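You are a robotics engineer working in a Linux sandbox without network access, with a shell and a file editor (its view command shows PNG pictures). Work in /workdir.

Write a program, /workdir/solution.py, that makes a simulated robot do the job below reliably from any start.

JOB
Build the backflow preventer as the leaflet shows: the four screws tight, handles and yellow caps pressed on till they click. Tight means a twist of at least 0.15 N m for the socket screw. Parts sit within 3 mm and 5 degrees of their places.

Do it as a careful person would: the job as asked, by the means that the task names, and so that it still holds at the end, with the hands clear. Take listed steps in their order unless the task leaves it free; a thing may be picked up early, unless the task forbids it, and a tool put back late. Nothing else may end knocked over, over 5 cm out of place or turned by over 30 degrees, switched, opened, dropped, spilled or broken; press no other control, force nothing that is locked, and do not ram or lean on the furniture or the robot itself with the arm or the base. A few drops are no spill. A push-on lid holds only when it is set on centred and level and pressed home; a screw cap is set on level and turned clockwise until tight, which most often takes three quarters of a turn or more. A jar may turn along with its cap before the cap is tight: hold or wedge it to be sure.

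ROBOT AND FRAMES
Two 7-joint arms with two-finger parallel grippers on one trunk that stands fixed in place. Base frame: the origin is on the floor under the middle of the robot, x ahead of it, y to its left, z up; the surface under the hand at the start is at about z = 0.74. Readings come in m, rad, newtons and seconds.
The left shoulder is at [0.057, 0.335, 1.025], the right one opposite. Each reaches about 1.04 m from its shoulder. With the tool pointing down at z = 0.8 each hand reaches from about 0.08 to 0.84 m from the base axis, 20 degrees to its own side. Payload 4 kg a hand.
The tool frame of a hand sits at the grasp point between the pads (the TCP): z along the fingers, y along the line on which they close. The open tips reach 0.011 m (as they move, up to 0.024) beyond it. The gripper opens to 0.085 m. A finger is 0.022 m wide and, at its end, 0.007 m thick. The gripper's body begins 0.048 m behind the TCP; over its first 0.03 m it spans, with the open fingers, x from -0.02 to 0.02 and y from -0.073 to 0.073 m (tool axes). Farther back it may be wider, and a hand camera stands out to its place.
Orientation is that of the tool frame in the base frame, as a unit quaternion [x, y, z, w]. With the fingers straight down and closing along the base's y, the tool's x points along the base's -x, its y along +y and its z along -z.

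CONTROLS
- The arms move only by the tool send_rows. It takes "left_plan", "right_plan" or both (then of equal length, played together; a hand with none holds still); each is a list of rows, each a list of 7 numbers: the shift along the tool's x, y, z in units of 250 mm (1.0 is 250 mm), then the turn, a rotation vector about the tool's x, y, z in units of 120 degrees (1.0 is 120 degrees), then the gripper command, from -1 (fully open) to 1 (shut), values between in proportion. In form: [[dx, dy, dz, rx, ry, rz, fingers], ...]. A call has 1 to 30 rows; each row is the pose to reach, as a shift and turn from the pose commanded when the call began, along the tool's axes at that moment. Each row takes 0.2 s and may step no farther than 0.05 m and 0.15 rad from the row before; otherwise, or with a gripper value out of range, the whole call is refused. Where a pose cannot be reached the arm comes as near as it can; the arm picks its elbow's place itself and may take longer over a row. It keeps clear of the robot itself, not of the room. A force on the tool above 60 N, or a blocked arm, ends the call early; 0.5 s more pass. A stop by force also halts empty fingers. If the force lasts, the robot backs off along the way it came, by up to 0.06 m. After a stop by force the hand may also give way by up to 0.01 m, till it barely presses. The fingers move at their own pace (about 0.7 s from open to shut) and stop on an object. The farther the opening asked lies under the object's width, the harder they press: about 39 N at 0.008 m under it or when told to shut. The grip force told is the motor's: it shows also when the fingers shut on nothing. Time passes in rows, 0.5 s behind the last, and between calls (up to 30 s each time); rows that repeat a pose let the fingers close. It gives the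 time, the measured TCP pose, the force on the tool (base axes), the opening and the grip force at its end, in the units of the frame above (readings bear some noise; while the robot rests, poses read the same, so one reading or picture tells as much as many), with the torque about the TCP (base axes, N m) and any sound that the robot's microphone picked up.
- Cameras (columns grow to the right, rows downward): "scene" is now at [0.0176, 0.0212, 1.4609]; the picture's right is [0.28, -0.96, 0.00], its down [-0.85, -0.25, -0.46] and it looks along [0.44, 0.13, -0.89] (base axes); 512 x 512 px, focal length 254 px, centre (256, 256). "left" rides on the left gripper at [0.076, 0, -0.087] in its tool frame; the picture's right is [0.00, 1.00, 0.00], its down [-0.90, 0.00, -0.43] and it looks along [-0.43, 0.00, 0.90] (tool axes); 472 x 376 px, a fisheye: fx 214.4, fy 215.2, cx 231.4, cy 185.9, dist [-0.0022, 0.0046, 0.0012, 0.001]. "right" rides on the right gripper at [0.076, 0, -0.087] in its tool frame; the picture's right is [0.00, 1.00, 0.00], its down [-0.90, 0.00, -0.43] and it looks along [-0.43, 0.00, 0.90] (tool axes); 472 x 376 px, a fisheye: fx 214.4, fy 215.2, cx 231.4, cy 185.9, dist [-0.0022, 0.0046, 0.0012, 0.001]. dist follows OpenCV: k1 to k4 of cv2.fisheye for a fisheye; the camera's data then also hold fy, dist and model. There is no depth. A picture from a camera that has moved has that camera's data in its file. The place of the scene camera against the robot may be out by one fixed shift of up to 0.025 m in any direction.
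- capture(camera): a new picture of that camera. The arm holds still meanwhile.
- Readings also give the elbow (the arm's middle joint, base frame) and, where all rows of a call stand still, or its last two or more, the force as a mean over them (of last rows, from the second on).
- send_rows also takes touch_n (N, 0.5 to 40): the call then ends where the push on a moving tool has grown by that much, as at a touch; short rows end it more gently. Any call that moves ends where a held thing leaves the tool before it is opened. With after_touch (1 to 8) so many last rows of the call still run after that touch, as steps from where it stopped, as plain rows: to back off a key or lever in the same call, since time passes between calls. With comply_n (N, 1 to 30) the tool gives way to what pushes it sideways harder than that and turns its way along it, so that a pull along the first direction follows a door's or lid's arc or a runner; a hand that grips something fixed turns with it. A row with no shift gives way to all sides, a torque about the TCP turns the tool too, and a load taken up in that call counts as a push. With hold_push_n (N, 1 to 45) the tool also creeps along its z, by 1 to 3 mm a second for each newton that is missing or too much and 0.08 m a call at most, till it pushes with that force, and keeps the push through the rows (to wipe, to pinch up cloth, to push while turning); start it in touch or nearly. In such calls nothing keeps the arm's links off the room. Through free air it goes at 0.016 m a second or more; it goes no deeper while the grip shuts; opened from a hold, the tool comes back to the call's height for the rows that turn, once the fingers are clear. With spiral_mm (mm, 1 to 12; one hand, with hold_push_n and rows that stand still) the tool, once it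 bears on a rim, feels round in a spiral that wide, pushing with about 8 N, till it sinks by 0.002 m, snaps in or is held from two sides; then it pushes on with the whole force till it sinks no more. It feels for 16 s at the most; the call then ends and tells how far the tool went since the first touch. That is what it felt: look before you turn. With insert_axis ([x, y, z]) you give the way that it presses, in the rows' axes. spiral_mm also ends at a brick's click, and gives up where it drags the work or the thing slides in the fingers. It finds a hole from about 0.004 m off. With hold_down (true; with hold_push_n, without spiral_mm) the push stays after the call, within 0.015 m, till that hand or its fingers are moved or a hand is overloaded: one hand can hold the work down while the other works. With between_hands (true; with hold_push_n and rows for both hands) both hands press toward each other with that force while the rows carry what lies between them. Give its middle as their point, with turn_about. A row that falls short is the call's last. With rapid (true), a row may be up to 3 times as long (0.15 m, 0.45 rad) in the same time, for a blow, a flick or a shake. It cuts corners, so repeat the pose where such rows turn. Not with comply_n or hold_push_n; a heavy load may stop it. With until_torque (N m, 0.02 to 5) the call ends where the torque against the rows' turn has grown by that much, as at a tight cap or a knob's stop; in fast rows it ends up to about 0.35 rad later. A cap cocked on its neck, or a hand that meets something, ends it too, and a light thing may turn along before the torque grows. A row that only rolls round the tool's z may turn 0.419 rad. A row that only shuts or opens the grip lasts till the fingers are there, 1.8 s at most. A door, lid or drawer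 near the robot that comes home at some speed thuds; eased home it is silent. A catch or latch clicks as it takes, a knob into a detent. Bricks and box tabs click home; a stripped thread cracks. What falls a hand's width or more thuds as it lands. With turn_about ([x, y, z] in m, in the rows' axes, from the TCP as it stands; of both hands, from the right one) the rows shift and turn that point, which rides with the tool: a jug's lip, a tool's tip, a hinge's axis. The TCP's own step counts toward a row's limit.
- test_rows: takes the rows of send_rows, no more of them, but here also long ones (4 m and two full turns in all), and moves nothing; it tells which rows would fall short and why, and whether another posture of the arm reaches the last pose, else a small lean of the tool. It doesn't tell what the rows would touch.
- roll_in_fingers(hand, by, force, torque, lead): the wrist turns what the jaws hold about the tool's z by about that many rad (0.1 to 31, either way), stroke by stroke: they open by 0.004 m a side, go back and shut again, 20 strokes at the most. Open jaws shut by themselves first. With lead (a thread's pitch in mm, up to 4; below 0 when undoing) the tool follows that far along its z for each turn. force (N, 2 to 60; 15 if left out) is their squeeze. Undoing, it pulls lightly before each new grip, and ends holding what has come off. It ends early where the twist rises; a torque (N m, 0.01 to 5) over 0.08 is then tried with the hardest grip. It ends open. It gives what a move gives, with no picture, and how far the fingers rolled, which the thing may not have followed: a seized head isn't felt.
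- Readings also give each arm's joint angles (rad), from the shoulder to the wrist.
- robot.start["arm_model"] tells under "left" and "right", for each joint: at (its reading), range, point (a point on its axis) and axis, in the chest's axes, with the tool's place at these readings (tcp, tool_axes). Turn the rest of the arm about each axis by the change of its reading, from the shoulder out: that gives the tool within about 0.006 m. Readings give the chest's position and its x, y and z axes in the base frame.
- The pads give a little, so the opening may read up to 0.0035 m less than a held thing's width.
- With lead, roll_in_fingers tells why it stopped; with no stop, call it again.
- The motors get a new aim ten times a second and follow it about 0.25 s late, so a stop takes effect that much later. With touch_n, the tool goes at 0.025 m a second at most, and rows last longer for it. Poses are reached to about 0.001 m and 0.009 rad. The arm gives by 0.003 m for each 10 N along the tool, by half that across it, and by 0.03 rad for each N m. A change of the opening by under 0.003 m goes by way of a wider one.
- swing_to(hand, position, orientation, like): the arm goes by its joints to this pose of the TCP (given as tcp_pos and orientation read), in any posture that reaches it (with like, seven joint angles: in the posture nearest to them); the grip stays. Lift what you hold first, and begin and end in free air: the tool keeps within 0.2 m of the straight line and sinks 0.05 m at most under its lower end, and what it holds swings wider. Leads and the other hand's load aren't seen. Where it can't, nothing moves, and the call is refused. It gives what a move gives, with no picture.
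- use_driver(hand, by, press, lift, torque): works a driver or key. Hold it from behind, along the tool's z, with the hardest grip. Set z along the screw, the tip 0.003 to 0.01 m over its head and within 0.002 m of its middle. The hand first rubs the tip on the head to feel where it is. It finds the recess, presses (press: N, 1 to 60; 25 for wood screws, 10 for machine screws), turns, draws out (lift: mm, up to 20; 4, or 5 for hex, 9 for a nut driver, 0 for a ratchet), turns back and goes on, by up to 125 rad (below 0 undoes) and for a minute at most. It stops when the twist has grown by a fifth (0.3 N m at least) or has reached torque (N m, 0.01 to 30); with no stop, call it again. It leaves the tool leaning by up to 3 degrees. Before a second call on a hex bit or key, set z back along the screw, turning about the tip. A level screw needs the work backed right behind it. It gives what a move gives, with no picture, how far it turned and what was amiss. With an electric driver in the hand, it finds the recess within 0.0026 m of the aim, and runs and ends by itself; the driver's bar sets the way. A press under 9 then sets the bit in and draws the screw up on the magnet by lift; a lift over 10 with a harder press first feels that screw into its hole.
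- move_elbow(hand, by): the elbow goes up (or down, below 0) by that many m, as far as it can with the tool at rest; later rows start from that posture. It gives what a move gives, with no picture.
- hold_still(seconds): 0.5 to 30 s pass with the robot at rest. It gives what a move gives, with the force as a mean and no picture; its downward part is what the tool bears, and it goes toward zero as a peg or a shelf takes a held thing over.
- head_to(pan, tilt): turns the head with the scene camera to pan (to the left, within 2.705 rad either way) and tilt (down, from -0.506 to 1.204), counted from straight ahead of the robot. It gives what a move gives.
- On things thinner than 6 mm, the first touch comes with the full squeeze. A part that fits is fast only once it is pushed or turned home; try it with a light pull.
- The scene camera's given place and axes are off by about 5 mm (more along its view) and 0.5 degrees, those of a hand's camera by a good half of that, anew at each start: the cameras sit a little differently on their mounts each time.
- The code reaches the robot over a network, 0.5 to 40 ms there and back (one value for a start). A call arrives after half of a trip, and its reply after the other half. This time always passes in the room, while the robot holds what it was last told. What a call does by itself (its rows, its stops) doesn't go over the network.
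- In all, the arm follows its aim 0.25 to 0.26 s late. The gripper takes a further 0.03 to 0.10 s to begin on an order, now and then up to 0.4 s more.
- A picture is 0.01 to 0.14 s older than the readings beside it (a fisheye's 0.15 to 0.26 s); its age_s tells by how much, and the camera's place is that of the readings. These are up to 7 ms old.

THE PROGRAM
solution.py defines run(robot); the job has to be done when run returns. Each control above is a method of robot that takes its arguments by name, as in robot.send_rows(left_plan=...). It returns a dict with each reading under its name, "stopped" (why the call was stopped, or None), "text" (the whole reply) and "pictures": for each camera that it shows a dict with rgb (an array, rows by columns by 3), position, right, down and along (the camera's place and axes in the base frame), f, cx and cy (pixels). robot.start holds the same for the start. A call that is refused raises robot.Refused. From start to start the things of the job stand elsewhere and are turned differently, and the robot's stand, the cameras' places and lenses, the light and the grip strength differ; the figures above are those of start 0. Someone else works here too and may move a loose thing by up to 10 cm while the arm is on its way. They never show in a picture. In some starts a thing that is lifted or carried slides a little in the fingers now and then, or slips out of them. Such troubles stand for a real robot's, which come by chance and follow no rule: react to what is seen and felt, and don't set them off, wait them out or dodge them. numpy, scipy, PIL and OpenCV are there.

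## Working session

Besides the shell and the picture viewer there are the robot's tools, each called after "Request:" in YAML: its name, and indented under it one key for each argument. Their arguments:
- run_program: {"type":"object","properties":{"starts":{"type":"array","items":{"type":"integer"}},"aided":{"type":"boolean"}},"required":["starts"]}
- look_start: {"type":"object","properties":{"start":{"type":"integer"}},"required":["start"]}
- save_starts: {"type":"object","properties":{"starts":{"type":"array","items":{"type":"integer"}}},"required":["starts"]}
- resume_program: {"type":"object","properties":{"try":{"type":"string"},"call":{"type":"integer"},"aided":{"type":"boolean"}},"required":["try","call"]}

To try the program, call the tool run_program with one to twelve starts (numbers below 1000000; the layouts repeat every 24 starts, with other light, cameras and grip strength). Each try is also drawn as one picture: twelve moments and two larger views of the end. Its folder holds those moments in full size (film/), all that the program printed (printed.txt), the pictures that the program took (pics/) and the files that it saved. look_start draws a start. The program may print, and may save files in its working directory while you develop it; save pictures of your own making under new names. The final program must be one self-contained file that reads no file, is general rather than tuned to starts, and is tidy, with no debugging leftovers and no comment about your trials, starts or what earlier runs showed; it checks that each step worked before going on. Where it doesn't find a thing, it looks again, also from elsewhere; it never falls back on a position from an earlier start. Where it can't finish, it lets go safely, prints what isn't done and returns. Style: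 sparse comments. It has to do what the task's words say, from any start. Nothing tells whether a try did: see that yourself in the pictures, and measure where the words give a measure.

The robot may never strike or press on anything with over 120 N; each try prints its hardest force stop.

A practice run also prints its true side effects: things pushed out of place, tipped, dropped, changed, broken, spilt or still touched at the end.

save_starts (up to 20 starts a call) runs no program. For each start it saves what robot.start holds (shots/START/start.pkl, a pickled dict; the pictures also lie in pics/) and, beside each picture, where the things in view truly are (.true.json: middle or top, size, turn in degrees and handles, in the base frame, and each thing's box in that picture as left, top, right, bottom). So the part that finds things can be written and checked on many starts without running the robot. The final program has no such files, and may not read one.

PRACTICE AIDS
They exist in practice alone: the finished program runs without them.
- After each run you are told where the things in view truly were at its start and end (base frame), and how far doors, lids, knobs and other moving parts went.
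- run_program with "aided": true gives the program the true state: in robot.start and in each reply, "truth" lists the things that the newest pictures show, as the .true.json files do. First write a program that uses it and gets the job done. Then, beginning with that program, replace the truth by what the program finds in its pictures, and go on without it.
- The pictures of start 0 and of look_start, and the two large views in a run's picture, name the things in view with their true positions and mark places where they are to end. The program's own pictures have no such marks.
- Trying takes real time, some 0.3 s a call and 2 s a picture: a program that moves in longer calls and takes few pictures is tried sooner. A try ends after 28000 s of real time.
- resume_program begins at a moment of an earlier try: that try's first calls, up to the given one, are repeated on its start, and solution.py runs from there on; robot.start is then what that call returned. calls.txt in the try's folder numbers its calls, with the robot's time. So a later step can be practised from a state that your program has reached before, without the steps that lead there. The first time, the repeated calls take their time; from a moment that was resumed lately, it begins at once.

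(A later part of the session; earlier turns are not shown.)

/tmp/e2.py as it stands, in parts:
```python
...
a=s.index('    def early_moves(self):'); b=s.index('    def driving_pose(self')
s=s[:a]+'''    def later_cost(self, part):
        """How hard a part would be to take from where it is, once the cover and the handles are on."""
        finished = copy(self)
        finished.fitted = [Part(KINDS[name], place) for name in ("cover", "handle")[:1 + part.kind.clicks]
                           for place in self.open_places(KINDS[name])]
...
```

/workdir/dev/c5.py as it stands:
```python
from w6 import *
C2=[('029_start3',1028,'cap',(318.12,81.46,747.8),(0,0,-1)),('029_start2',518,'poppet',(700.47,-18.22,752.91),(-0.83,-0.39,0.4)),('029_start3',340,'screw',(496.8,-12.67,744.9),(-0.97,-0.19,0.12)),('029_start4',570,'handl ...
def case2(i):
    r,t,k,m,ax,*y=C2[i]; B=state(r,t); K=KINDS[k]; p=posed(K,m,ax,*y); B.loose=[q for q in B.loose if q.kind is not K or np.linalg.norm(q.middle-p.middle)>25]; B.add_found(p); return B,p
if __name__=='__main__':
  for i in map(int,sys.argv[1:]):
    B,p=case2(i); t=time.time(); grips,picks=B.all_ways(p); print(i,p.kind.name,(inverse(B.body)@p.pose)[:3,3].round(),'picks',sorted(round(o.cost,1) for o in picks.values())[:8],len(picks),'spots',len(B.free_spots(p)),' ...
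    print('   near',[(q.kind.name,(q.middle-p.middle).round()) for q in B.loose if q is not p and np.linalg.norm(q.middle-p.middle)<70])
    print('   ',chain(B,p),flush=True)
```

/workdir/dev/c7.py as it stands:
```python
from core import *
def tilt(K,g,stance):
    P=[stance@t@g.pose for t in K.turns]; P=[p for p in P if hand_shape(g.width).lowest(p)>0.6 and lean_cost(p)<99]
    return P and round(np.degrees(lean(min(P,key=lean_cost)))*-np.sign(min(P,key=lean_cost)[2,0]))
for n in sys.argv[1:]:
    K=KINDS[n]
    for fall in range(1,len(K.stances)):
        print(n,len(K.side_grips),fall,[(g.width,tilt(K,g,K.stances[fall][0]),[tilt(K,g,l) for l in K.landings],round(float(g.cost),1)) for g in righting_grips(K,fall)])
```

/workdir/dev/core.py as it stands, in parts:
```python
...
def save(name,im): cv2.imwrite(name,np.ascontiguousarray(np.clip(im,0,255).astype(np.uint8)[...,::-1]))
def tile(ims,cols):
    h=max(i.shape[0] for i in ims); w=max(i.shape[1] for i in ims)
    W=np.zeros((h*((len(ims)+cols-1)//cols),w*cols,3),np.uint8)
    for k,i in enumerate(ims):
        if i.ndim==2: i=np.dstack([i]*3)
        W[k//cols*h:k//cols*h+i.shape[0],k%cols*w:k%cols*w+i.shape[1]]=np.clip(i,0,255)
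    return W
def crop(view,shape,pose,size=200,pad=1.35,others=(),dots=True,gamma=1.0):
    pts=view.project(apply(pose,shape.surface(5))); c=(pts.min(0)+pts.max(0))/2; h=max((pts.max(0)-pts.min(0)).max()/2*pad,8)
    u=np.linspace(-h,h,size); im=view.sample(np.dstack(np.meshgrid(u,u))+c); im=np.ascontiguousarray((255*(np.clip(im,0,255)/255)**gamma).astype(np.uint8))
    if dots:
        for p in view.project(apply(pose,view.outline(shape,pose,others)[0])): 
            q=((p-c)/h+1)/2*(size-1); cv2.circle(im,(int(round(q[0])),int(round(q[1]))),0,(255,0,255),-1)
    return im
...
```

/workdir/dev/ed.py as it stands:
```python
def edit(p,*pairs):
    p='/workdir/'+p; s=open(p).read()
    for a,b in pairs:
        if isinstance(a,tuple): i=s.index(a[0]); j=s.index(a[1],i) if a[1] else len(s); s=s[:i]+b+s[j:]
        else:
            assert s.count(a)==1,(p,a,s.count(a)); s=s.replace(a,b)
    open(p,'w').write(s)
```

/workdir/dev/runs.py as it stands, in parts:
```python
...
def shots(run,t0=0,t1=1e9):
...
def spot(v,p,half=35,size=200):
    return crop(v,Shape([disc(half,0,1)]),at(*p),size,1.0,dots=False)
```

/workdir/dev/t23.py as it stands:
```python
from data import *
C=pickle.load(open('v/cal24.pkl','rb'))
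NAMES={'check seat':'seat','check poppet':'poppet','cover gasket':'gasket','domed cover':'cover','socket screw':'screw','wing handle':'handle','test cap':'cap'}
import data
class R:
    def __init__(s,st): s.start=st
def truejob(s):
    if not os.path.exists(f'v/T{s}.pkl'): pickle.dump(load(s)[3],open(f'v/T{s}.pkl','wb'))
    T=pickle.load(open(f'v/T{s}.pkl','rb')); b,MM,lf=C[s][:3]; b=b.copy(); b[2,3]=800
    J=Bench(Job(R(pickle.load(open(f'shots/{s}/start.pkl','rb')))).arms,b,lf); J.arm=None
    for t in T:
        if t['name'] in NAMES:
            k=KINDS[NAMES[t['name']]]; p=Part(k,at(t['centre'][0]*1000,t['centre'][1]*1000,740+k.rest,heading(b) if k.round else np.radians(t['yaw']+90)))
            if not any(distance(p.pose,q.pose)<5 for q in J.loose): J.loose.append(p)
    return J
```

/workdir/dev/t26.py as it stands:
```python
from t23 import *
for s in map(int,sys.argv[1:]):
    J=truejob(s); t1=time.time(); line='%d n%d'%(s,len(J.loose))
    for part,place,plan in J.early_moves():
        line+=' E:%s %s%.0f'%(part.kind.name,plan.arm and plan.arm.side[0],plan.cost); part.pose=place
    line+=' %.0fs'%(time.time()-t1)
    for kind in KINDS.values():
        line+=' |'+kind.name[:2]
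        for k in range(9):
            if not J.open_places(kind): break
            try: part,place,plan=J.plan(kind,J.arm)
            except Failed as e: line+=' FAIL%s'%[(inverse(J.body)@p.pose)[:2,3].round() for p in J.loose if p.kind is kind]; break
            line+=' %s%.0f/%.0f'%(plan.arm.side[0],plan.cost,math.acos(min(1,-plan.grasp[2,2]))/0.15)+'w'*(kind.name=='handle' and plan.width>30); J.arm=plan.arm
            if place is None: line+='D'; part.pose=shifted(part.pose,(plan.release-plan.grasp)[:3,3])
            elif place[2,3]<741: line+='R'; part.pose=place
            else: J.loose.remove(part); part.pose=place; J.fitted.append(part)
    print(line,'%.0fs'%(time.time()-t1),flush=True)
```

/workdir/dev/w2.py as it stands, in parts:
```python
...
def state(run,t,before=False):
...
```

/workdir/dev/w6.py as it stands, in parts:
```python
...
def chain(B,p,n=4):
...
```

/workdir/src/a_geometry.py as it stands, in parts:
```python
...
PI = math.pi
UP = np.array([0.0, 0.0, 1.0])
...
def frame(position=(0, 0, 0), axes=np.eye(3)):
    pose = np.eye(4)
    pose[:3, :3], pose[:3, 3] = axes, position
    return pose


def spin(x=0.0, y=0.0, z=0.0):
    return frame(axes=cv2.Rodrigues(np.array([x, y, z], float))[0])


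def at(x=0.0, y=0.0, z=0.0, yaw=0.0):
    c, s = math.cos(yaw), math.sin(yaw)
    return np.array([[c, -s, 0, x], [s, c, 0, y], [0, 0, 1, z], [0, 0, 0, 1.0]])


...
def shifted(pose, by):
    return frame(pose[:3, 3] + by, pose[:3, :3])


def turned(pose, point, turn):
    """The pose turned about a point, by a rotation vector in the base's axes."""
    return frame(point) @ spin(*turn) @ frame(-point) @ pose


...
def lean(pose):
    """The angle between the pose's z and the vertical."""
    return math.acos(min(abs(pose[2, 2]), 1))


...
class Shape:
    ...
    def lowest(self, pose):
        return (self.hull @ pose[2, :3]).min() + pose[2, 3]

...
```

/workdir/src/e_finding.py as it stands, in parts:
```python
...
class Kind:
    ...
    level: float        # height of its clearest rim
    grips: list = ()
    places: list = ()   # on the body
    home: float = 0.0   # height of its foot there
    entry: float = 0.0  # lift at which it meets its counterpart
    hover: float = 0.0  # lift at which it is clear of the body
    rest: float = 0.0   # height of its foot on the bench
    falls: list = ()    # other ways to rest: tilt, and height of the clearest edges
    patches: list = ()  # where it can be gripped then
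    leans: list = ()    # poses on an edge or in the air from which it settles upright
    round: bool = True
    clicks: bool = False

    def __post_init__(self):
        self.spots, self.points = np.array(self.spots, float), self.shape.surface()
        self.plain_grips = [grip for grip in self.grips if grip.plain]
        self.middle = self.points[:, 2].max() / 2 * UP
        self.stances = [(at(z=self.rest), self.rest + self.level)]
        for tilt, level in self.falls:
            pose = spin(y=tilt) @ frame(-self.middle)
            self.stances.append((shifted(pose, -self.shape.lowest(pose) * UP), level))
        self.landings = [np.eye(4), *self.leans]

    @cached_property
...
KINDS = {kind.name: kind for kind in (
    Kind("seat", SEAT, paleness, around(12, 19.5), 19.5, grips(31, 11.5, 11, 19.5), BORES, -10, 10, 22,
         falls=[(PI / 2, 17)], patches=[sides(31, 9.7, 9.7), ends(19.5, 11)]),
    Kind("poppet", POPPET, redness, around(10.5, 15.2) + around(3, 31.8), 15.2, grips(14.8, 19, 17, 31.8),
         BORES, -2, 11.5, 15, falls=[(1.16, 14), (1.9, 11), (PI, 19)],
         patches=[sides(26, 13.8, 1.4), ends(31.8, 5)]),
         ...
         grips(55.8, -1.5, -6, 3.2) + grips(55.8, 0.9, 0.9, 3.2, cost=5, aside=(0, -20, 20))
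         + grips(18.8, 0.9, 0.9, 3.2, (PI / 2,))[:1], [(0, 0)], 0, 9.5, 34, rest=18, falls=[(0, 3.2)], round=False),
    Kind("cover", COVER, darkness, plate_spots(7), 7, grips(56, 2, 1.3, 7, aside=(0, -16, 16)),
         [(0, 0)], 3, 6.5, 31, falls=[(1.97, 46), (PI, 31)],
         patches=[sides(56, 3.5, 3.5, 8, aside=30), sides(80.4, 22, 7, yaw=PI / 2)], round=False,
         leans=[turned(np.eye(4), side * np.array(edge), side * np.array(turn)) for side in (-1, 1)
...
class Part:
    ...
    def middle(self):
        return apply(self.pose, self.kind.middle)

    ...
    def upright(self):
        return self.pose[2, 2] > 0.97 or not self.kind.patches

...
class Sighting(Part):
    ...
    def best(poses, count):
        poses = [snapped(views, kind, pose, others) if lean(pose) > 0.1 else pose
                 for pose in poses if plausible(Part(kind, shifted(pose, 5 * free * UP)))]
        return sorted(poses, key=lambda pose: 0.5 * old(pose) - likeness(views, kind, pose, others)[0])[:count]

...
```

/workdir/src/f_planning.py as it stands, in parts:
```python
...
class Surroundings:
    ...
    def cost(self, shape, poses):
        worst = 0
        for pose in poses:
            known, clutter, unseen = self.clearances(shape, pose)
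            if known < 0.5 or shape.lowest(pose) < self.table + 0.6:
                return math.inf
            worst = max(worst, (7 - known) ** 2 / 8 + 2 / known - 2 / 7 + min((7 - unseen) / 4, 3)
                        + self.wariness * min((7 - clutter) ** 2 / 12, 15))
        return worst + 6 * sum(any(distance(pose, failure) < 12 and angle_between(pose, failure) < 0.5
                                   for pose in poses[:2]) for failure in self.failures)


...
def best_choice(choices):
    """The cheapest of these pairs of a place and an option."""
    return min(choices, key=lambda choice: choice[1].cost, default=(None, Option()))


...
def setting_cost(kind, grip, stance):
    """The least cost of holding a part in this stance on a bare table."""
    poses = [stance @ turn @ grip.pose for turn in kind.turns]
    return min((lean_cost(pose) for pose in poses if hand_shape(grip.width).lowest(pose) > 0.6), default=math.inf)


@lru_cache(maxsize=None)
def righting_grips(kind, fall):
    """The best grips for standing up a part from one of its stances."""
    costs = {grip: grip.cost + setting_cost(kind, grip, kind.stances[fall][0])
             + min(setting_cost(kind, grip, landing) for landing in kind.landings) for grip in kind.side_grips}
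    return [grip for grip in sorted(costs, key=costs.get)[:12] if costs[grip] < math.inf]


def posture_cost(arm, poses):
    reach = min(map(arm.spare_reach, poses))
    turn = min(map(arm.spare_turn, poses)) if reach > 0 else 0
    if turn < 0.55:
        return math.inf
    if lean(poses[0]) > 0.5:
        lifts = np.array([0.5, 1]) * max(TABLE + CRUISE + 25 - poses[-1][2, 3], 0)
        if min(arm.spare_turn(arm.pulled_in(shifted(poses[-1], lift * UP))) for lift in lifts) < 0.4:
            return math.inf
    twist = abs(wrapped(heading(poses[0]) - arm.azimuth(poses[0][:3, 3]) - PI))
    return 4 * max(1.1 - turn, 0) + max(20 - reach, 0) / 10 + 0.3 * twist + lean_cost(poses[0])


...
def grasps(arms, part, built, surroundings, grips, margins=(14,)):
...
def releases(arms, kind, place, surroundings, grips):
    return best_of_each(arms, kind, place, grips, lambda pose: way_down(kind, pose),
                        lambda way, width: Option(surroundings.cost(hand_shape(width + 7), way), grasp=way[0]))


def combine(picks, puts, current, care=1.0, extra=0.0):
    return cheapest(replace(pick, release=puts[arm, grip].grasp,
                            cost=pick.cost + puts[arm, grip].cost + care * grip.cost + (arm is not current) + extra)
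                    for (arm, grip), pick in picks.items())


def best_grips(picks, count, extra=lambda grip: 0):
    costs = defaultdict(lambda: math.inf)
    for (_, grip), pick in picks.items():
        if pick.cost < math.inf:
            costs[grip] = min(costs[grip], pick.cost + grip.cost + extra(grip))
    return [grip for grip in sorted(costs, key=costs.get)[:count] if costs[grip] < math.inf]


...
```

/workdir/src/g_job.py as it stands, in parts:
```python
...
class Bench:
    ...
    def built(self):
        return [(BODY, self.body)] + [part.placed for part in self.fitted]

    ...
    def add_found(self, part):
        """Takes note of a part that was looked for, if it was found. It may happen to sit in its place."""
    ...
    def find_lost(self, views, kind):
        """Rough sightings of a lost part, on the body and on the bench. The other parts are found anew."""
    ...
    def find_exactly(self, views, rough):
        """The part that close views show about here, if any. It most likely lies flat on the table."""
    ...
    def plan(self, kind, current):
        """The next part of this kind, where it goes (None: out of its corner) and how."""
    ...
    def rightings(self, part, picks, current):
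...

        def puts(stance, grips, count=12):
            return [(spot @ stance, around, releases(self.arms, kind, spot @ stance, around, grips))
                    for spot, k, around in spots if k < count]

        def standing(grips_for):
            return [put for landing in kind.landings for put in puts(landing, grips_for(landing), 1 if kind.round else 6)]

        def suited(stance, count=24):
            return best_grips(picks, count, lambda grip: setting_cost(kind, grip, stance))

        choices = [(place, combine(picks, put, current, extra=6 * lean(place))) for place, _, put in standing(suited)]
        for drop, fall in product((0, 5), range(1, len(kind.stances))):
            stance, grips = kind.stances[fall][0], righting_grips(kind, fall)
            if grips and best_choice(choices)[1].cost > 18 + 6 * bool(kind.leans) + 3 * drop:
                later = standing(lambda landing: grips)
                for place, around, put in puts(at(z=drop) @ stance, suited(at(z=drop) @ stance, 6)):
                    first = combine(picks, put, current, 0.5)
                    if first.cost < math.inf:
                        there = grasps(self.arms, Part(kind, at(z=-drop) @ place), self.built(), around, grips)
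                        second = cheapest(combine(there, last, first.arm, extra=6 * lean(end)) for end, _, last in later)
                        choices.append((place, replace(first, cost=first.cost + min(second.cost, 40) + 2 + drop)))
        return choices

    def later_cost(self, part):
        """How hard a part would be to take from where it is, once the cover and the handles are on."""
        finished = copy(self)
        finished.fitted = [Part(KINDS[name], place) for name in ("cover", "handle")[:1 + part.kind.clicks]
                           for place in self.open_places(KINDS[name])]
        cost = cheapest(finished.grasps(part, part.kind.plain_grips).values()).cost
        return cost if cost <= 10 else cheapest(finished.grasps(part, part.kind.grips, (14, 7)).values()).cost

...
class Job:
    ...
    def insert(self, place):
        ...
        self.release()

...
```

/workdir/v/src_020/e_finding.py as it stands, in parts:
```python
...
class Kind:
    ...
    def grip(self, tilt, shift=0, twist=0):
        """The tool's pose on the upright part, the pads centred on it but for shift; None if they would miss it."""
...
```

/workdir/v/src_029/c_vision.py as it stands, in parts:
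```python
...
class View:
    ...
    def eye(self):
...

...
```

```bash
cd /workdir && python3 - <<'E'
import sys; sys.path.insert(0,'dev')
from ed import edit
edit('src/g_job.py',
('''        for drop, fall in product((0, 5), range(1, len(kind.stances))):
            stance, grips = kind.stances[fall][0], righting_grips(kind, fall)
            if grips and best_choice''','''        cramped = all(math.dist(spot[:2, 3], part.middle[:2]) > 25 for spot, _, _ in spots)
        for drop, fall in product((0, 5), range(1, len(kind.stances))):
            stance, grips = kind.stances[fall][0], righting_grips(kind, fall)
            if (grips or cramped and not drop) and best_choice'''),
('''                        choices.append((place, replace(first, cost=first.cost + min(second.cost, 40) + 2 + drop)))''',
'''                        rest = min(second.cost, 40) + 2 + drop if grips else 50
                        choices.append((place, replace(first, cost=first.cost + rest)))'''))
edit('src/f_planning.py',("min((7 - clutter) ** 2 / 12, 15))","min((7 - clutter) ** 2 / 12, 35))"))
E
export OMP_NUM_THREADS=1 OPENBLAS_NUM_THREADS=1; (timeout 500 python3 dev/c5.py 2 > v/o1.txt 2>&1 &  (timeout 200 python3 dev/c5.py 3 0) > v/o2.txt 2>&1; wait); cat v/o1.txt v/o2.txt | sed 's/np.float64//g'; sed -n 345,540p src/e_finding.py
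```

```text
2 screw [-82. -99. -57.] picks [(23.5), (23.6), (25.5), (26.3), (26.5), (28.3), (28.9), (29.3)] 302 spots 3 drag [(50.620402392252394)] 48s
   near [('seat', array([-38.,  26.,   5.]))]
    lay 42 r w13 7>7 (59s) | stand 12 r w13 -27>56 (2s)
3 handle [ -64. -125.  -42.] picks [(6.8), (6.8), (7.0), (7.1), (7.1), (7.2), (7.3), (7.3)] 406 spots 3 drag [] 5s
   near [('cap', array([ 8., 16., -1.]))]
    lay 62 r w53 -0>-0 (8s) | FAIL
0 cap [-277.   -9.  -44.] picks [(0.0), (0.0), (0.0), (0.0), (0.0), (0.0), (0.0), (0.0)] 338 spots 3 drag [] 8s
   near [('screw', array([36., 26.,  9.]))]
    lay 54 l w16 34>34 (17s) | lay 57 r w16 45>-45 (14s) | lay 20 r w16 0>0 (5s) | stand 14 r w16 45>-45 (2s)
        points, tangents = (values[::2] for values in view.outline(kind.shape, pose, others))
        if len(points):
            edges = view.trace(np.eye(4), points @ axes + trials[:, None, :3, 3], tangents @ axes)
            merit = merit + sharpness(view, middle) * view.agreement(*edges).sum(1)
    return trials[np.argmax(merit)]


def refine(views, kind, pose, reaches=(3, 2, 1.5), others=(), free=0.0):
    """Fits a part's pose to the views: on its level, or with free also in height and tilt."""
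    middle, views = apply(pose, kind.middle), clearest(views, kind, pose)

    def place(numbers):
        return shifted(turned(pose, middle, numbers[3:6]), numbers[:3]) @ at(yaw=numbers[6])

    spread = [5, 5, 5 * free, 0.2 * free, 0.2 * free, 0.15 * (lean(pose) > 0.1), 0.1 * (not kind.round)]
    fitted = place(fit(views, kind.shape, place, spread, reaches, others))
    return Sighting(kind, fitted, False, *likeness(views, kind, fitted, others))


def change(view, earlier, grid):
    """From 0 to 1 on a grid: where a view differs from an earlier one."""
    (now, seen), (then, seen_then) = view.flatten(grid), earlier.flatten(grid)
    both = seen & seen_then
    ratio = ndimage.gaussian_filter(np.log((np.maximum(now, 0) + 25) / (np.maximum(then, 0) + 25)), (1, 1, 0))
    ratio -= np.median(ratio[both], 0) if both.any() else 0
    return ndimage.maximum_filter(np.where(both, ramp(np.abs(ratio).max(2), 0.1, 0.25), 1), 3)


def overlay(views, before, kind, grid):
    """The new edges and the part's colour on a level grid, averaged over the views."""
    field = colour = total = np.zeros(grid.shape[:2])
    for view, earlier in zip_longest(views, before):
        image, seen = view.flatten(grid)
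        weight = ndimage.binary_erosion(seen, iterations=2) * sharpness(view, grid)
        field = field + weight * edge_field(image, 1.0) * (change(view, earlier, grid) if earlier else 1)
        colour, total = colour + weight * kind.tinted(image, view.white), total + weight
    return field / (total + 0.05), (colour / (total + 0.01)).astype(np.float32)


def propose(views, kind, stance, level, area, half_x, half_y, count, before=(), step=1.5):
    """The likeliest poses of a part that rests in this stance on a level area and was not there before."""
    grid = plane(area @ at(z=level), half_x, half_y, step)
    field, colour = overlay(views, before, kind, grid)
    points, tangents = kind.shape.outline(apply(inverse(stance), 1e4 * UP))
    points, tangents, spots = apply(stance, points), tangents @ stance[:3, :3].T, apply(stance, kind.spots)
    lying = lean(stance) > 0.1
    near = np.abs(points[:, 2] - level) < (8 if lying else 2.5)
    spots = spots[(spots[:, 2] > level - 1) | (stance[2, 2] < 0.99)]
    yaws = np.arange(0, 2 * PI if lying else 0.01 if kind.round else PI, 3.0 / np.abs(points[:, :2]).max())
    scores = []
    for yaw in yaws:
        turn = at(yaw=yaw)
        tinted = cv2.filter2D(colour, -1, stencil(apply(turn, spots), 1, step).real.astype(np.float32))
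        scores.append(edge_match(field, apply(turn, points[near]), apply(turn, tangents[near]), step)
                      * ramp(tinted, 0.1, 0.7))
    best, turns = np.max(scores, 0), np.argmax(scores, 0)
    peaks = np.argwhere((best == ndimage.maximum_filter(best, 9)) & (best > 0.1))
    poses = [at(*grid[row, column][:2], area[2, 3], heading(area) + yaws[turns[row, column]])
             for row, column in sorted(peaks, key=lambda cell: -best[tuple(cell)])[:count]]
    return [pose @ at(yaw=turn) @ stance for pose in poses for turn in ((0, PI) if lying else (0,))]


def distinct(sightings, known=()):
    """The sightings, best first, that lie apart from the known parts and from better ones."""
    chosen = []
    for sighting in sightings:
        if not any(sighting.overlaps(other) for other in [*known, *chosen]):
            chosen.append(sighting)
    return chosen


def find_standing(views, kinds, area):
    """The parts of these kinds that stand on the bench, best first."""
    found = [refine(views, kind, pose) for kind in kinds
             for pose in propose(views, kind, *kind.stances[0], area, *AREA, 3 * len(kind.places) + 2)]
    globals()['FOUND'] = [(p.score, p) for p in found]  #D
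    return sorted((part for part in found if part.score > 0.28), key=lambda part: -part.score)


def hollowness(views, part, built):
    """From -1 to 1: whether the foot of a handle or cap shows a dark socket, and its top none."""
    votes = weights = 0
    for view, (z, side) in product(views, ((0, -1), (2 * part.kind.middle[2], 1))):
        way = apply(inverse(part.pose), view.eye) - z * UP
        facing = side * way[2] / np.linalg.norm(way)
        spots = apply(part.pose, around(1.5, z) + around(3, z) + around(6.3, z))
        pixels = view.project(spots)
        if facing > 0.3 and view.sample(pixels, view.free).mean() > 0.8 and hidden(spots, view.eye, built) < 0.1:
            light = np.log(np.maximum(view.sample(pixels).sum(1), 0) + 30)
            dark = ramp(np.median(light[16:]) - np.median(light[:16]), 0.05, 0.3)
            votes, weights = votes + facing * side * (0.4 - dark), weights + facing
    return votes / (0.6 * weights + 0.2)


def hidden(points, eye, things):
    """The share of the points that the things cover."""
    return np.any([shape.hides(apply(inverse(pose), points), apply(inverse(pose), eye)) for shape, pose in things],
                  0).mean()


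def plausibility(views, part, table, built):
    """About 1 if the part has room and support at its pose, the views can tell, and it is the likely way round."""
    points = part.points[::2]
    gaps = np.min([shape.clearance(apply(inverse(pose), points)) for shape, pose in built], 0)
    room = ramp(np.mean(gaps < -1), 0.3, 0.08) * ramp(points[:, 2].min() - table, -4, -1)
    shown = room and ramp(np.mean([hidden(part.spots, view.eye, built) for view in views]), 1, 0.6)
    support = 1 - 0.2 * ramp(min(gaps.min(), points[:, 2].min() - table), 2, 5)
    way_round = 1 - 0.15 * (part.pose[2, 2] < -0.8)
    if shown and part.kind.clicks:
        way_round = way_round ** 2 + 0.3 * hollowness(views, part, built)
    return room * shown * support * way_round


def find_lying(views, before, kind, areas, others, free, count, plausible):
    """Sightings of a part in any stance on any of the areas (pose and half sizes), less what the views before show."""
    def old(pose):
        return likeness([view for view in before if view.shows(apply(pose, kind.middle))], kind, pose, others)[0]

    def best(poses, count):
        poses = [snapped(views, kind, pose, others) if lean(pose) > 0.1 else pose
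                 for pose in poses if plausible(Part(kind, shifted(pose, 5 * free * UP)))]
        return sorted(poses, key=lambda pose: 0.5 * old(pose) - likeness(views, kind, pose, others)[0])[:count]

    found = []
    for stance in kind.stances:
        poses = best([pose for area, *size in areas for pose in propose(views, kind, *stance, area, *size, count, before)], 4)
        turns = [yaw * PI / 6 * UP for yaw in range(1, 12) if lean(stance[0]) > 0.1] + around(0.45, 0) * free
        poses += best([turned(pose, apply(pose, kind.middle), turn) for pose in poses[:2] for turn in turns], 3)
        found += [refine(views, kind, pose, (4, 3, 2, 1.5), others, free) for pose in poses]
    for part in found:
        part.score = (part.score - 0.8 * old(part.pose)) * plausible(part)
    return [part for part in found if part.score > 0.12]


def settled(pose, kind, table):
    """The pose set straight if it nearly is, else turned about its axis till its y is level, as the fingers need."""
    middle = apply(pose, kind.middle)
    if lean(pose) < 0.1 and abs(kind.shape.lowest(pose) - table) < 2.5:
        pose = turned(pose, middle, np.cross(pose[:3, 2], UP) * np.sign(pose[2, 2]))
        return shifted(pose, (table - kind.shape.lowest(pose)) * UP)
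    if lean(pose) > (0.01 if kind.round else 0.8):
        return pose @ at(yaw=wrapped(2 * math.atan2(pose[2, 1], pose[2, 0])) / 2)
    return pose


def find_slide(view, hand, load):
    """The held part's pose in the hand if the view shows that it has slid, else None."""
    shape, pads = load.part.kind.shape, (fingertip(load.width) - 5) * UP

    def slid(x, z, turn):
        return shifted(turned(load.held, pads, (0, turn, 0)), (x, 0, z))

    def match(numbers):
        pose = hand @ slid(*numbers)
        points, tangents = view.outline(shape, pose)
        return view.agreement(*view.trace(pose, points, tangents)).mean() if len(points) > 12 else 0

    def settle(start, spread, reaches):
        return start + fit([view], shape, lambda n: hand @ slid(*start + n), spread, reaches)

    def worth(numbers):
        return match(numbers) - 0.0015 * (numbers[0] ** 2 + numbers[1] ** 2) - 0.3 * numbers[2] ** 2

    starts = [np.array([0.82 * shift, 0.58 * shift, turn]) for shift in np.arange(-5, 5.1, 1.25)
              for turn in np.arange(-0.36, 0.37, 0.09)]
    best = max((settle(start, [0.5, 0.5, 0.05], (2, 1.5)) for start in sorted(starts, key=worth)[-4:]), key=worth)
    still = max((np.array([0.82 * shift, 0.58 * shift, turn]) for shift in (-0.8, -0.4, 0, 0.4, 0.8)
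                 for turn in (-0.04, 0, 0.04)), key=match)
    log('   in hand', load.part.kind.name, best * (1, 1, 57.3), 'match %.2f worth %.2f still %.2f' % (match(best), worth(best), match(still)))  #D
    globals()['SLIDE'] = best, worth(best), match(still), slid(*best)  #D
    return slid(*best) if worth(best) > max(match(still) + 0.08, 0.3) else None


def find_key(view, hand, held):
    """The key's pose in the hand, from a view across its bar."""
    def place(numbers):
        return hand @ shifted(turned(held, np.zeros(3), (0, numbers[2], 0)), (numbers[0], 0, numbers[1]))

    points, tangents = view.outline(KEY_PROFILE, hand @ held)
    shifts = np.array(list(product(np.arange(-30, 30.1, 1.2), np.arange(-12, 12.1, 1.2))))
    best = (0.2, None)
    for turn in np.arange(-0.5, 0.51, 0.02):
        pose = place((0, 0, turn))
        trials = apply(pose, points) + (shifts @ hand[:3, [0, 2]].T)[:, None]
        match = view.agreement(*view.trace(np.eye(4), trials, tangents @ pose[:3, :3].T)).mean(1)
        if match.max() > best[0]:
            best = match.max(), np.array([*shifts[match.argmax()], turn])
    if best[1] is None:
        raise Failed("the key does not show in the hand")
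    numbers = best[1] + fit([view], KEY_PROFILE, lambda n: place(best[1] + n), [2, 2, 0.04], (2, 1.5, 1.5))
    log('   key seen', '%.2f' % best[0], best[1] * (1, 1, 57.3), numbers * (1, 1, 57.3))  #D
    return inverse(hand) @ place(numbers)
```

```bash
cd /workdir && python3 - <<'E'
import sys; sys.path.insert(0,'dev')
from ed import edit
edit('src/f_planning.py',
(("@lru_cache(maxsize=None)\ndef righting_grips","def posture_cost"),'''@lru_cache(maxsize=None)
def righting_step(kind, fall):
    """From one of its stances: the poses that a part can be brought into next, and the best grips for that."""
    for goals in (kind.landings, [at(z=5) @ kind.stances[1][0]]):
        costs = {grip: grip.cost + setting_cost(kind, grip, kind.stances[fall][0])
                 + min(setting_cost(kind, grip, goal) for goal in goals) for grip in kind.side_grips}
        if min(costs.values()) < math.inf:
            break
    return goals, [grip for grip in sorted(costs, key=costs.get)[:12] if costs[grip] < math.inf]


'''))
edit('src/g_job.py',
(("        def puts(stance, grips, count=12):","    def later_cost"),'''        def puts(stance, grips):
            count = 12 if lean(stance) > 0.1 and stance[2, 2] < 0.5 else 1 if kind.round else 6
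            return [(spot @ stance, around, releases(self.arms, kind, spot @ stance, around, grips))
                    for spot, k, around in spots if k < count]

        def suited(stance, count):
            return best_grips(picks, count, lambda grip: setting_cost(kind, grip, stance))

        choices = [(place, combine(picks, put, current, extra=6 * lean(place)))
                   for landing in kind.landings for place, _, put in puts(landing, suited(landing, 24))]
        for drop, fall in product((0, 5), range(1, len(kind.stances))):
            stance, (goals, grips) = at(z=drop) @ kind.stances[fall][0], righting_step(kind, fall)
            rest = 2 + drop + 47 * (goals is not kind.landings)
            if best_choice(choices)[1].cost > rest + 16 + 6 * bool(kind.leans):
                later = [put for goal in goals for put in puts(goal, grips)]
                for place, around, put in puts(stance, suited(stance, 6)):
                    first = combine(picks, put, current, 0.5)
                    if first.cost < math.inf:
                        there = grasps(self.arms, Part(kind, at(z=-drop) @ place), self.built(), around, grips)
                        second = min(combine(there, last, first.arm).cost + 6 * lean(end) * (rest < 47)
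                                     for end, _, last in later)
                        choices.append((place, replace(first, cost=first.cost + min(second, 40) + rest)))
        return choices

'''))
E
sed -i 's/righting_grips(K,\(f\|fall\))/righting_step(K,\1)[1]/g' dev/k7.py dev/c7.py
export OMP_NUM_THREADS=1 OPENBLAS_NUM_THREADS=1; (timeout 560 python3 dev/k7.py plan > v/o1.txt 2>&1 &  (timeout 500 python3 dev/c5.py 3 0; timeout 300 python3 dev/w6.py 10 11 13) > v/o2.txt 2>&1; wait); cat v/o1.txt v/o2.txt | sed 's/np.float64//g'
```

```text
944 [12, 12] [(80.4, 6), (80.4, 6), (80.4, 6), (56, 7), (56, 7), (56, 7)]
1 430 60 0.3 lean 17 r w80 12>-61 (1s)
2 430 60 0.0 lean 21 l w56 56>-66 (5s)
2 430 60 1.57 lean 20 r w56 56>-66 (4s)
1 400 200 1.6 lean 13 l w80 45>-27 (2s)
2 480 -30 0.8 lean 21 r w56 56>-66 (8s)
1 480 -30 2.5 lean 12 r w80 45>-27 (3s)
3 handle [ -64. -125.  -42.] picks [(6.8), (6.8), (7.0), (7.1), (7.1), (7.2), (7.3), (7.3)] 406 spots 3 drag [] 8s
   near [('cap', array([ 8., 16., -1.]))]
    lay 64 l w53 -45>45 (12s) | stand 15 r w53 45>-45 (4s)
0 cap [-277.   -9.  -44.] picks [(0.0), (0.0), (0.0), (0.0), (0.0), (0.0), (0.0), (0.0)] 338 spots 3 drag [] 10s
   near [('screw', array([36., 26.,  9.]))]
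    lay 57 r w16 45>-45 (14s) | lay 20 r w16 0>0 (4s) | stand 14 r w16 45>-45 (1s)
10 poppet -1.00 [-214.   82.  -28.] 466 lay 47 r w26 34>-37 (11s) | lay 14 r w26 8>-35 (3s) | stand 8 r w26 21>-45 (3s)
11 cap -1.00 [-62.  44. -44.] 716 lay 24 l w16 23>-67 (10s) | stand 11 l w16 45>-45 (2s)
13 screw -1.00 [-70.  43. -27.] 1029 lay 29 r w8 45>-52 (29s) | stand 13 r w13 -27>56 (1s)
```

```bash
cd /workdir && python3 - <<'E'
import sys; sys.path.insert(0,'dev')
from ed import edit
edit('src/g_job.py',("count = 12 if lean(stance) > 0.1 and stance[2, 2] < 0.5 else","count = 12 if abs(stance[2, 2]) < 0.5 else"))
edit('src/e_finding.py',
("    patches: list = ()  # where it can be gripped then\n","    props: list = ()    # likewise, ways to lean on something\n    patches: list = ()  # where it can be gripped then\n"),
('''        self.stances = [(at(z=self.rest), self.rest + self.level)]
        for tilt, level in self.falls:
            pose = spin(y=tilt) @ frame(-self.middle)
            self.stances.append((shifted(pose, -self.shape.lowest(pose) * UP), level))
        self.landings = [np.eye(4), *self.leans]
''','''        self.stances = [(at(z=self.rest), self.rest + self.level)] + [self.toppled(*fall) for fall in self.falls]
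        self.landings = [np.eye(4), *self.leans]

    def toppled(self, tilt, level):
        pose = spin(y=tilt) @ frame(-self.middle)
        return shifted(pose, -self.shape.lowest(pose) * UP), level
'''),
("rest=18, falls=[(0, 3.2)], round=False),","rest=18, falls=[(0, 3.2)], props=[(1.1, 47)],\n         patches=[(3.2, at(x, 22, 1.6) @ spin(x=PI / 2), 5, 5) for x in (-42, 0, 42)], round=False,\n         leans=[turned(np.eye(4), side * np.array((28, 0, 0)), (0, side * 1.2, 0)) for side in (-1, 1)]),"),
("falls=[(1.97, 46), (PI, 31)],\n","falls=[(1.97, 46), (PI, 31)], props=[(1, 48)],\n"),
("    for stance in kind.stances:\n        poses = best(","    for stance in kind.stances + [kind.toppled(*prop) for prop in kind.props]:\n        poses = best("))
E
cat > dev/c10.py <<'E'
from w6 import *
run='029_start6'; B=state(run,141,True); K=KINDS['gasket']; B.mishap=np.array([440,173,851.])
t0=time.time(); F=B.find_lost(shots(run,141,168.5)[1][:8],K)
for p in F[:3]: print('%.2f/%.0f'%(p.score,p.weight),p.middle.round(),p.pose[:3,2],time.time()-t0,flush=True)
VERB[0]=1; V=shots(run,170,239.65)[1][:4]
p=B.find_exactly(V,F[0]); print(p.middle,p.pose[:3,2],p.pose[:3,1],time.time()-t0,flush=True)
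save('v/a.png',tile([crop(v,K.shape,p.pose,300) for v in V],4)); pickle.dump(p.pose,open('v/gp.pkl','wb'))
VERB[0]=0; B.add_found(p); print(len(K.side_grips),chain(B,p),flush=True)
E
export OMP_NUM_THREADS=1 OPENBLAS_NUM_THREADS=1; timeout 560 python3 dev/c10.py
```

```text
0.42/539 [475. 232. 766.] [-0.89  0.09  0.45] 67.15050864219666
0.16/567 [462. 243. 805.] [ 1.   -0.08  0.03] 67.1510808467865
   sightings 
      prop 0.53/528 [473.  231.5 770.7] 0.36 
      flat 0.36/490 [473.8 231.6 765.6] 0.45 
      prop 0.30/491 [473.9 230.5 773.7] 0.45 
      flat 0.25/532 [471.3 231.9 765.6] 0.45 
      prop 0.23/532 [471.7 231.9 766.4] 0.46
[473.01 231.49 770.73] [-0.92  0.12  0.36] [-0.13 -0.99 -0.  ] 99.00739645957947
1868 lay 46 l w3 -24>-24 (5s) | lay 19 l w3 31>31 (4s) | lay 19 l w3 31>31 (4s) | lay 19 l w3 31>31 (5s)
```

```bash
cd /workdir && python3 - <<'E'
import sys; sys.path.insert(0,'dev')
from ed import edit
edit('src/e_finding.py',("return self.pose[2, 2] > 0.97 or not self.kind.patches","return self.pose[2, 2] > 0.97"))
E
python3 dev/mkdrop.py '{12:"gasket,coverU,cap*,screw*",13:"gasket,coverS,screw*,cap*",14:"gasket*,coverU,handle*",15:"gasket*,coverS,cap*",16:"gasket,cover*,screw*,cap*",17:"gasket*,cover*,handle*",18:"gasket,coverU,cap*,handle*",19:"seat*,seat,poppet*,poppet*",20:"E,gasket,cover*,cap*",21:"gasket,coverS,screw*,handle*",22:"seat*,seat*,poppet*,cap*",23:"gasket*,cover*,screw*"}' 200 750 && bash dev/build.sh dev/drop.py && python3 dev/undef.py; rm -rf v/src_030; cp -r src v/src_030; export OMP_NUM_THREADS=1 OPENBLAS_NUM_THREADS=1; (timeout 500 python3 dev/t26.py 0 1 2 3 4 5 > v/o1.txt 2>&1 & timeout 500 python3 dev/t26.py 6 7 8 9 10 11 > v/o2.txt 2>&1; wait); cat v/o1.txt v/o2.txt
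```

```text
unused local may_be_near 141 there
unused local outline 178 z
unused local errors 396 moved
unused local errors 396 camera
unused local ratchet 642 k
UNDEF top 956 self
UNDEF top 956 points
UNDEF top 956 highest
unused local propose 1070 turns
unused local find_lying 1144 stance
unused local find_lying 1144 turns
unused local clearances 1240 gaps
unused local best_drag 1393 x
unused local best_drag 1393 y
unused local find_exactly 1517 reach
unused local plan 1557 pick
unused local all_ways 1584 good
unused local puts 1628 count
unused local circle 1800 ahead
unused local send 2242 shut
unused local build 2285 part
attr? name [914, 1199, 1856, 2024, 2034]
attr? x [402]
attr? as_rotvec [457, 550]
attr? norm [993, 85, 156, 506, 343]
attr? clicks [1139, 2044, 1490, 1980, 1655]
attr? kind [1355, 1958, 2033, 1139, 1178]
attr? examined [1875]
attr? part [1952, 1958, 1178, 1199, 1966]
attr? default_rng [2288]
attr? print [2325]
attr? capture [2354, 2360, 501, 1812]
attr? vertices [173]
attr? svd [246]
attr? send_rows [555, 2248]
attr? swing_to [659]
attr? places [1452, 1447, 1105]
attr? grasp [1896, 2137, 1895, 2011, 2259]
attr? width [1920, 2006, 2149, 1325, 1916]
attr? rest [1922, 1574, 890, 1922, 890]
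attr? entry [1990, 1989]
attr? as_matrix [484]
attr? hold_still [653, 1986]
attr? move_elbow [665]
attr? plain [888, 1589]
attr? leans [891, 1641]
attr? patches [899]
attr? props [1155]
attr? query [1602, 1480, 1487, 1664]
attr? margin [1916, 2139, 2034, 1906]
attr? flush [2338, 2336]
attr? falls [890]
attr? colour [910, 911, 911]
attr? hover [1359, 2001, 1959]
attr? head_to [1811]
attr? format_exc [2352]
attr? leave [1925]
attr? integers [2310]
attr? as_quat [660]
attr? weight [1501, 1530, 1530]
unused global _
0 n15 3s |se l5/0 r6/1 |po l1/0 l0/0 |ga r8/0 |co l7/4 |sc l0/0 l0/0 l0/0 l1/0 |ha r1/0 l8/0w |ca l1/1 r1/0 l7/2 31s
1 n15 1s |se l4/0 r4/0 |po r0/0 r0/0 |ga r8/1 |co r2/0 |sc r0/0 r0/0 r1/0 r1/0 |ha r0/0 l2/0 |ca l0/0 r1/0 r4/3 19s
Traceback (most recent call last):
  File "/workdir/dev/t26.py", line 4, in <module>
    for part,place,plan in J.early_moves():
                           ~~~~~~~~~~~~~^^
  File "/workdir/src/g_job.py", line 245, in early_moves
    later = self.later_cost(part)
  File "/workdir/src/g_job.py", line 233, in later_cost
    cost = cheapest(finished.grasps(part, part.kind.plain_grips).values()).cost
                    ~~~~~~~~~~~~~~~^^^^^^^^^^^^^^^^^^^^^^^^^^^^^
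  File "/workdir/src/g_job.py", line 127, in grasps
    return grasps(self.arms, part, self.built(), self.surroundings(part.pose, without or part), *choices)
                                                 ~~~~~~~~~~~~~~~~~^^^^^^^^^^^^^^^^^^^^^^^^^^^^
  File "/workdir/src/g_job.py", line 38, in surroundings
    clouds = np.vstack([self.known(without), self.leaflet]), self.clutter, self.unseen
                        ~~~~~~~~~~^^^^^^^^^
  File "/workdir/src/g_job.py", line 35, in known
    + [part.points for part in self.loose + self.fitted if part is not without])
       ^^^^^^^^^^^
  File "/workdir/src/e_finding.py", line 285, in points
    return apply(self.pose, self.kind.points)
  File "/workdir/src/a_geometry.py", line 55, in apply
    return np.asarray(points, float) @ pose[:3, :3].T + pose[:3, 3]
                                       ~~~~^^^^^^^^
TypeError: 'NoneType' object is not subscriptable
6 n15 2s |se r4/0 r5/1 |po r1/0 l1/0 |ga r8/0 |co r2/0 |sc r0/0 l1/0 l0/0 l2/1 |ha l1/0 l7/0w |ca l0/0 l0/0 l1/0 21s
7 n15 2s |se l4/0 l3/0 |po l0/0 l0/0 |ga l7/0 |co r3/1 |sc r0/0 l1/0 l0/0 l1/1 |ha l0/0 l2/1 |ca l0/0 l0/0 l0/0 18s
8 n15 10s |se l4/0 l3/0 |po l0/0 l0/0 |ga r8/0 |co r1/0 |sc r0/0 r0/0 r0/0 r1/0 |ha r8/1 r3/2 |ca r0/0 l1/0 l13/5R l0/0 44s
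Traceback (most recent call last):
  File "/workdir/dev/t26.py", line 11, in <module>
    try: part,place,plan=J.plan(kind,J.arm)
                         ~~~~~~^^^^^^^^^^^^
  File "/workdir/src/g_job.py", line 138, in plan
    puts = self.releases(kind, kind.plain_grips)
  File "/workdir/src/g_job.py", line 130, in releases
    return [releases(self.arms, kind, place, self.surroundings(place, without), grips)
                                             ~~~~~~~~~~~~~~~~~^^^^^^^^^^^^^^^^
  File "/workdir/src/g_job.py", line 38, in surroundings
    clouds = np.vstack([self.known(without), self.leaflet]), self.clutter, self.unseen
                        ~~~~~~~~~~^^^^^^^^^
  File "/workdir/src/g_job.py", line 35, in known
    + [part.points for part in self.loose + self.fitted if part is not without])
       ^^^^^^^^^^^
  File "/workdir/src/e_finding.py", line 285, in points
    return apply(self.pose, self.kind.points)
  File "/workdir/src/a_geometry.py", line 55, in apply
    return np.asarray(points, float) @ pose[:3, :3].T + pose[:3, 3]
                                       ~~~~^^^^^^^^
TypeError: 'NoneType' object is not subscriptable
```

```bash
cd /workdir && python3 - <<'E'
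import sys; sys.path.insert(0,'dev')
from ed import edit
edit('dev/t26.py',("plan.cost); part.pose=place","plan.cost)+'D'*(place is None); part.pose=place if place is not None else shifted(part.pose,(plan.release-plan.grasp)[:3,3])"))
E
export OMP_NUM_THREADS=1 OPENBLAS_NUM_THREADS=1; (timeout 570 python3 dev/t26.py 2 3 4 5 12 13 14 15 16 17 > v/o1.txt 2>&1 & timeout 570 python3 dev/t26.py 9 10 11 18 19 20 21 22 23 > v/o2.txt 2>&1; wait); cat v/o1.txt v/o2.txt | cut -c1-220
```

```text
2 n15 E:cap r28D E:screw r10 41s |se l7/2 r7/2 |po r2/1 r2/2 |ga r11/4 |co r7/3 |sc r1/1 l3/1 l4/3 r5/3 |ha r2/1 l4/1 |ca l1/1 l3/2 r4/2 56s
3 n15 3s |se r4/0 r4/0 |po r0/0 l1/0 |ga l7/0 |co r2/0 |sc r0/0 r0/0 l1/0 l1/0 |ha l1/0 l9/0w |ca l0/0 l1/0 l1/0 26s
4 n15 1s |se l4/0 l4/0 |po l0/0 l3/1 |ga l7/0 |co r2/0 |sc r0/0 r0/0 r1/0 l1/0 |ha l1/0 l2/1 |ca l0/0 l1/0 r1/0 23s
5 n15 1s |se l5/0 l7/2 |po l0/0 r1/0 |ga r7/0 |co r1/0 |sc r0/0 r0/0 r1/0 l1/0 |ha l1/0 l3/2 |ca l0/0 l0/0 r8/1 32s
Traceback (most recent call last):
  File "/workdir/dev/t26.py", line 3, in <module>
    J=truejob(s); t1=time.time(); line='%d n%d'%(s,len(J.loose))
  File "/workdir/dev/t23.py", line 8, in truejob
    if not os.path.exists(f'v/T{s}.pkl'): pickle.dump(load(s)[3],open(f'v/T{s}.pkl','wb'))
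                                                      ~~~~^^^
  File "/workdir/dev/data.py", line 4, in load
    d=sorted(glob.glob(f'/workdir/runs/018_start{s}'))[-1]; S=pickle.load(open(d+'/shots.pkl','rb'))
      ~~~~~~~~~~~~~~~~~~~~~~~~~~~~~~~~~~~~~~~~~~~~~~~~^^^^
IndexError: list index out of range
9 n15 E:cap l34D 51s |se l4/0 l8/2 |po l0/0 l0/0 |ga l7/0 |co r2/0 |sc r0/0 r0/0 r0/0 r0/0 |ha l2/0 l3/2 |ca l0/0 l0/0 l3/2 75s
10 n15 E:handle r29D 29s |se l4/0 l3/0 |po l0/0 l0/0 |ga r8/0 |co r2/0 |sc r0/0 r1/0 r1/0 l1/0 |ha l4/2 r7/2 |ca r0/0 r0/0 r0/0 50s
11 n15 1s |se l4/0 l4/0 |po l0/0 l0/0 |ga l7/0 |co l2/0 |sc l0/0 l0/0 l0/0 l3/2 |ha l1/0 l2/1 |ca l0/0 l0/0 l1/0 16s
Traceback (most recent call last):
  File "/workdir/dev/t26.py", line 3, in <module>
    J=truejob(s); t1=time.time(); line='%d n%d'%(s,len(J.loose))
  File "/workdir/dev/t23.py", line 8, in truejob
    if not os.path.exists(f'v/T{s}.pkl'): pickle.dump(load(s)[3],open(f'v/T{s}.pkl','wb'))
                                                      ~~~~^^^
  File "/workdir/dev/data.py", line 4, in load
    d=sorted(glob.glob(f'/workdir/runs/018_start{s}'))[-1]; S=pickle.load(open(d+'/shots.pkl','rb'))
      ~~~~~~~~~~~~~~~~~~~~~~~~~~~~~~~~~~~~~~~~~~~~~~~~^^^^
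IndexError: list index out of range
```

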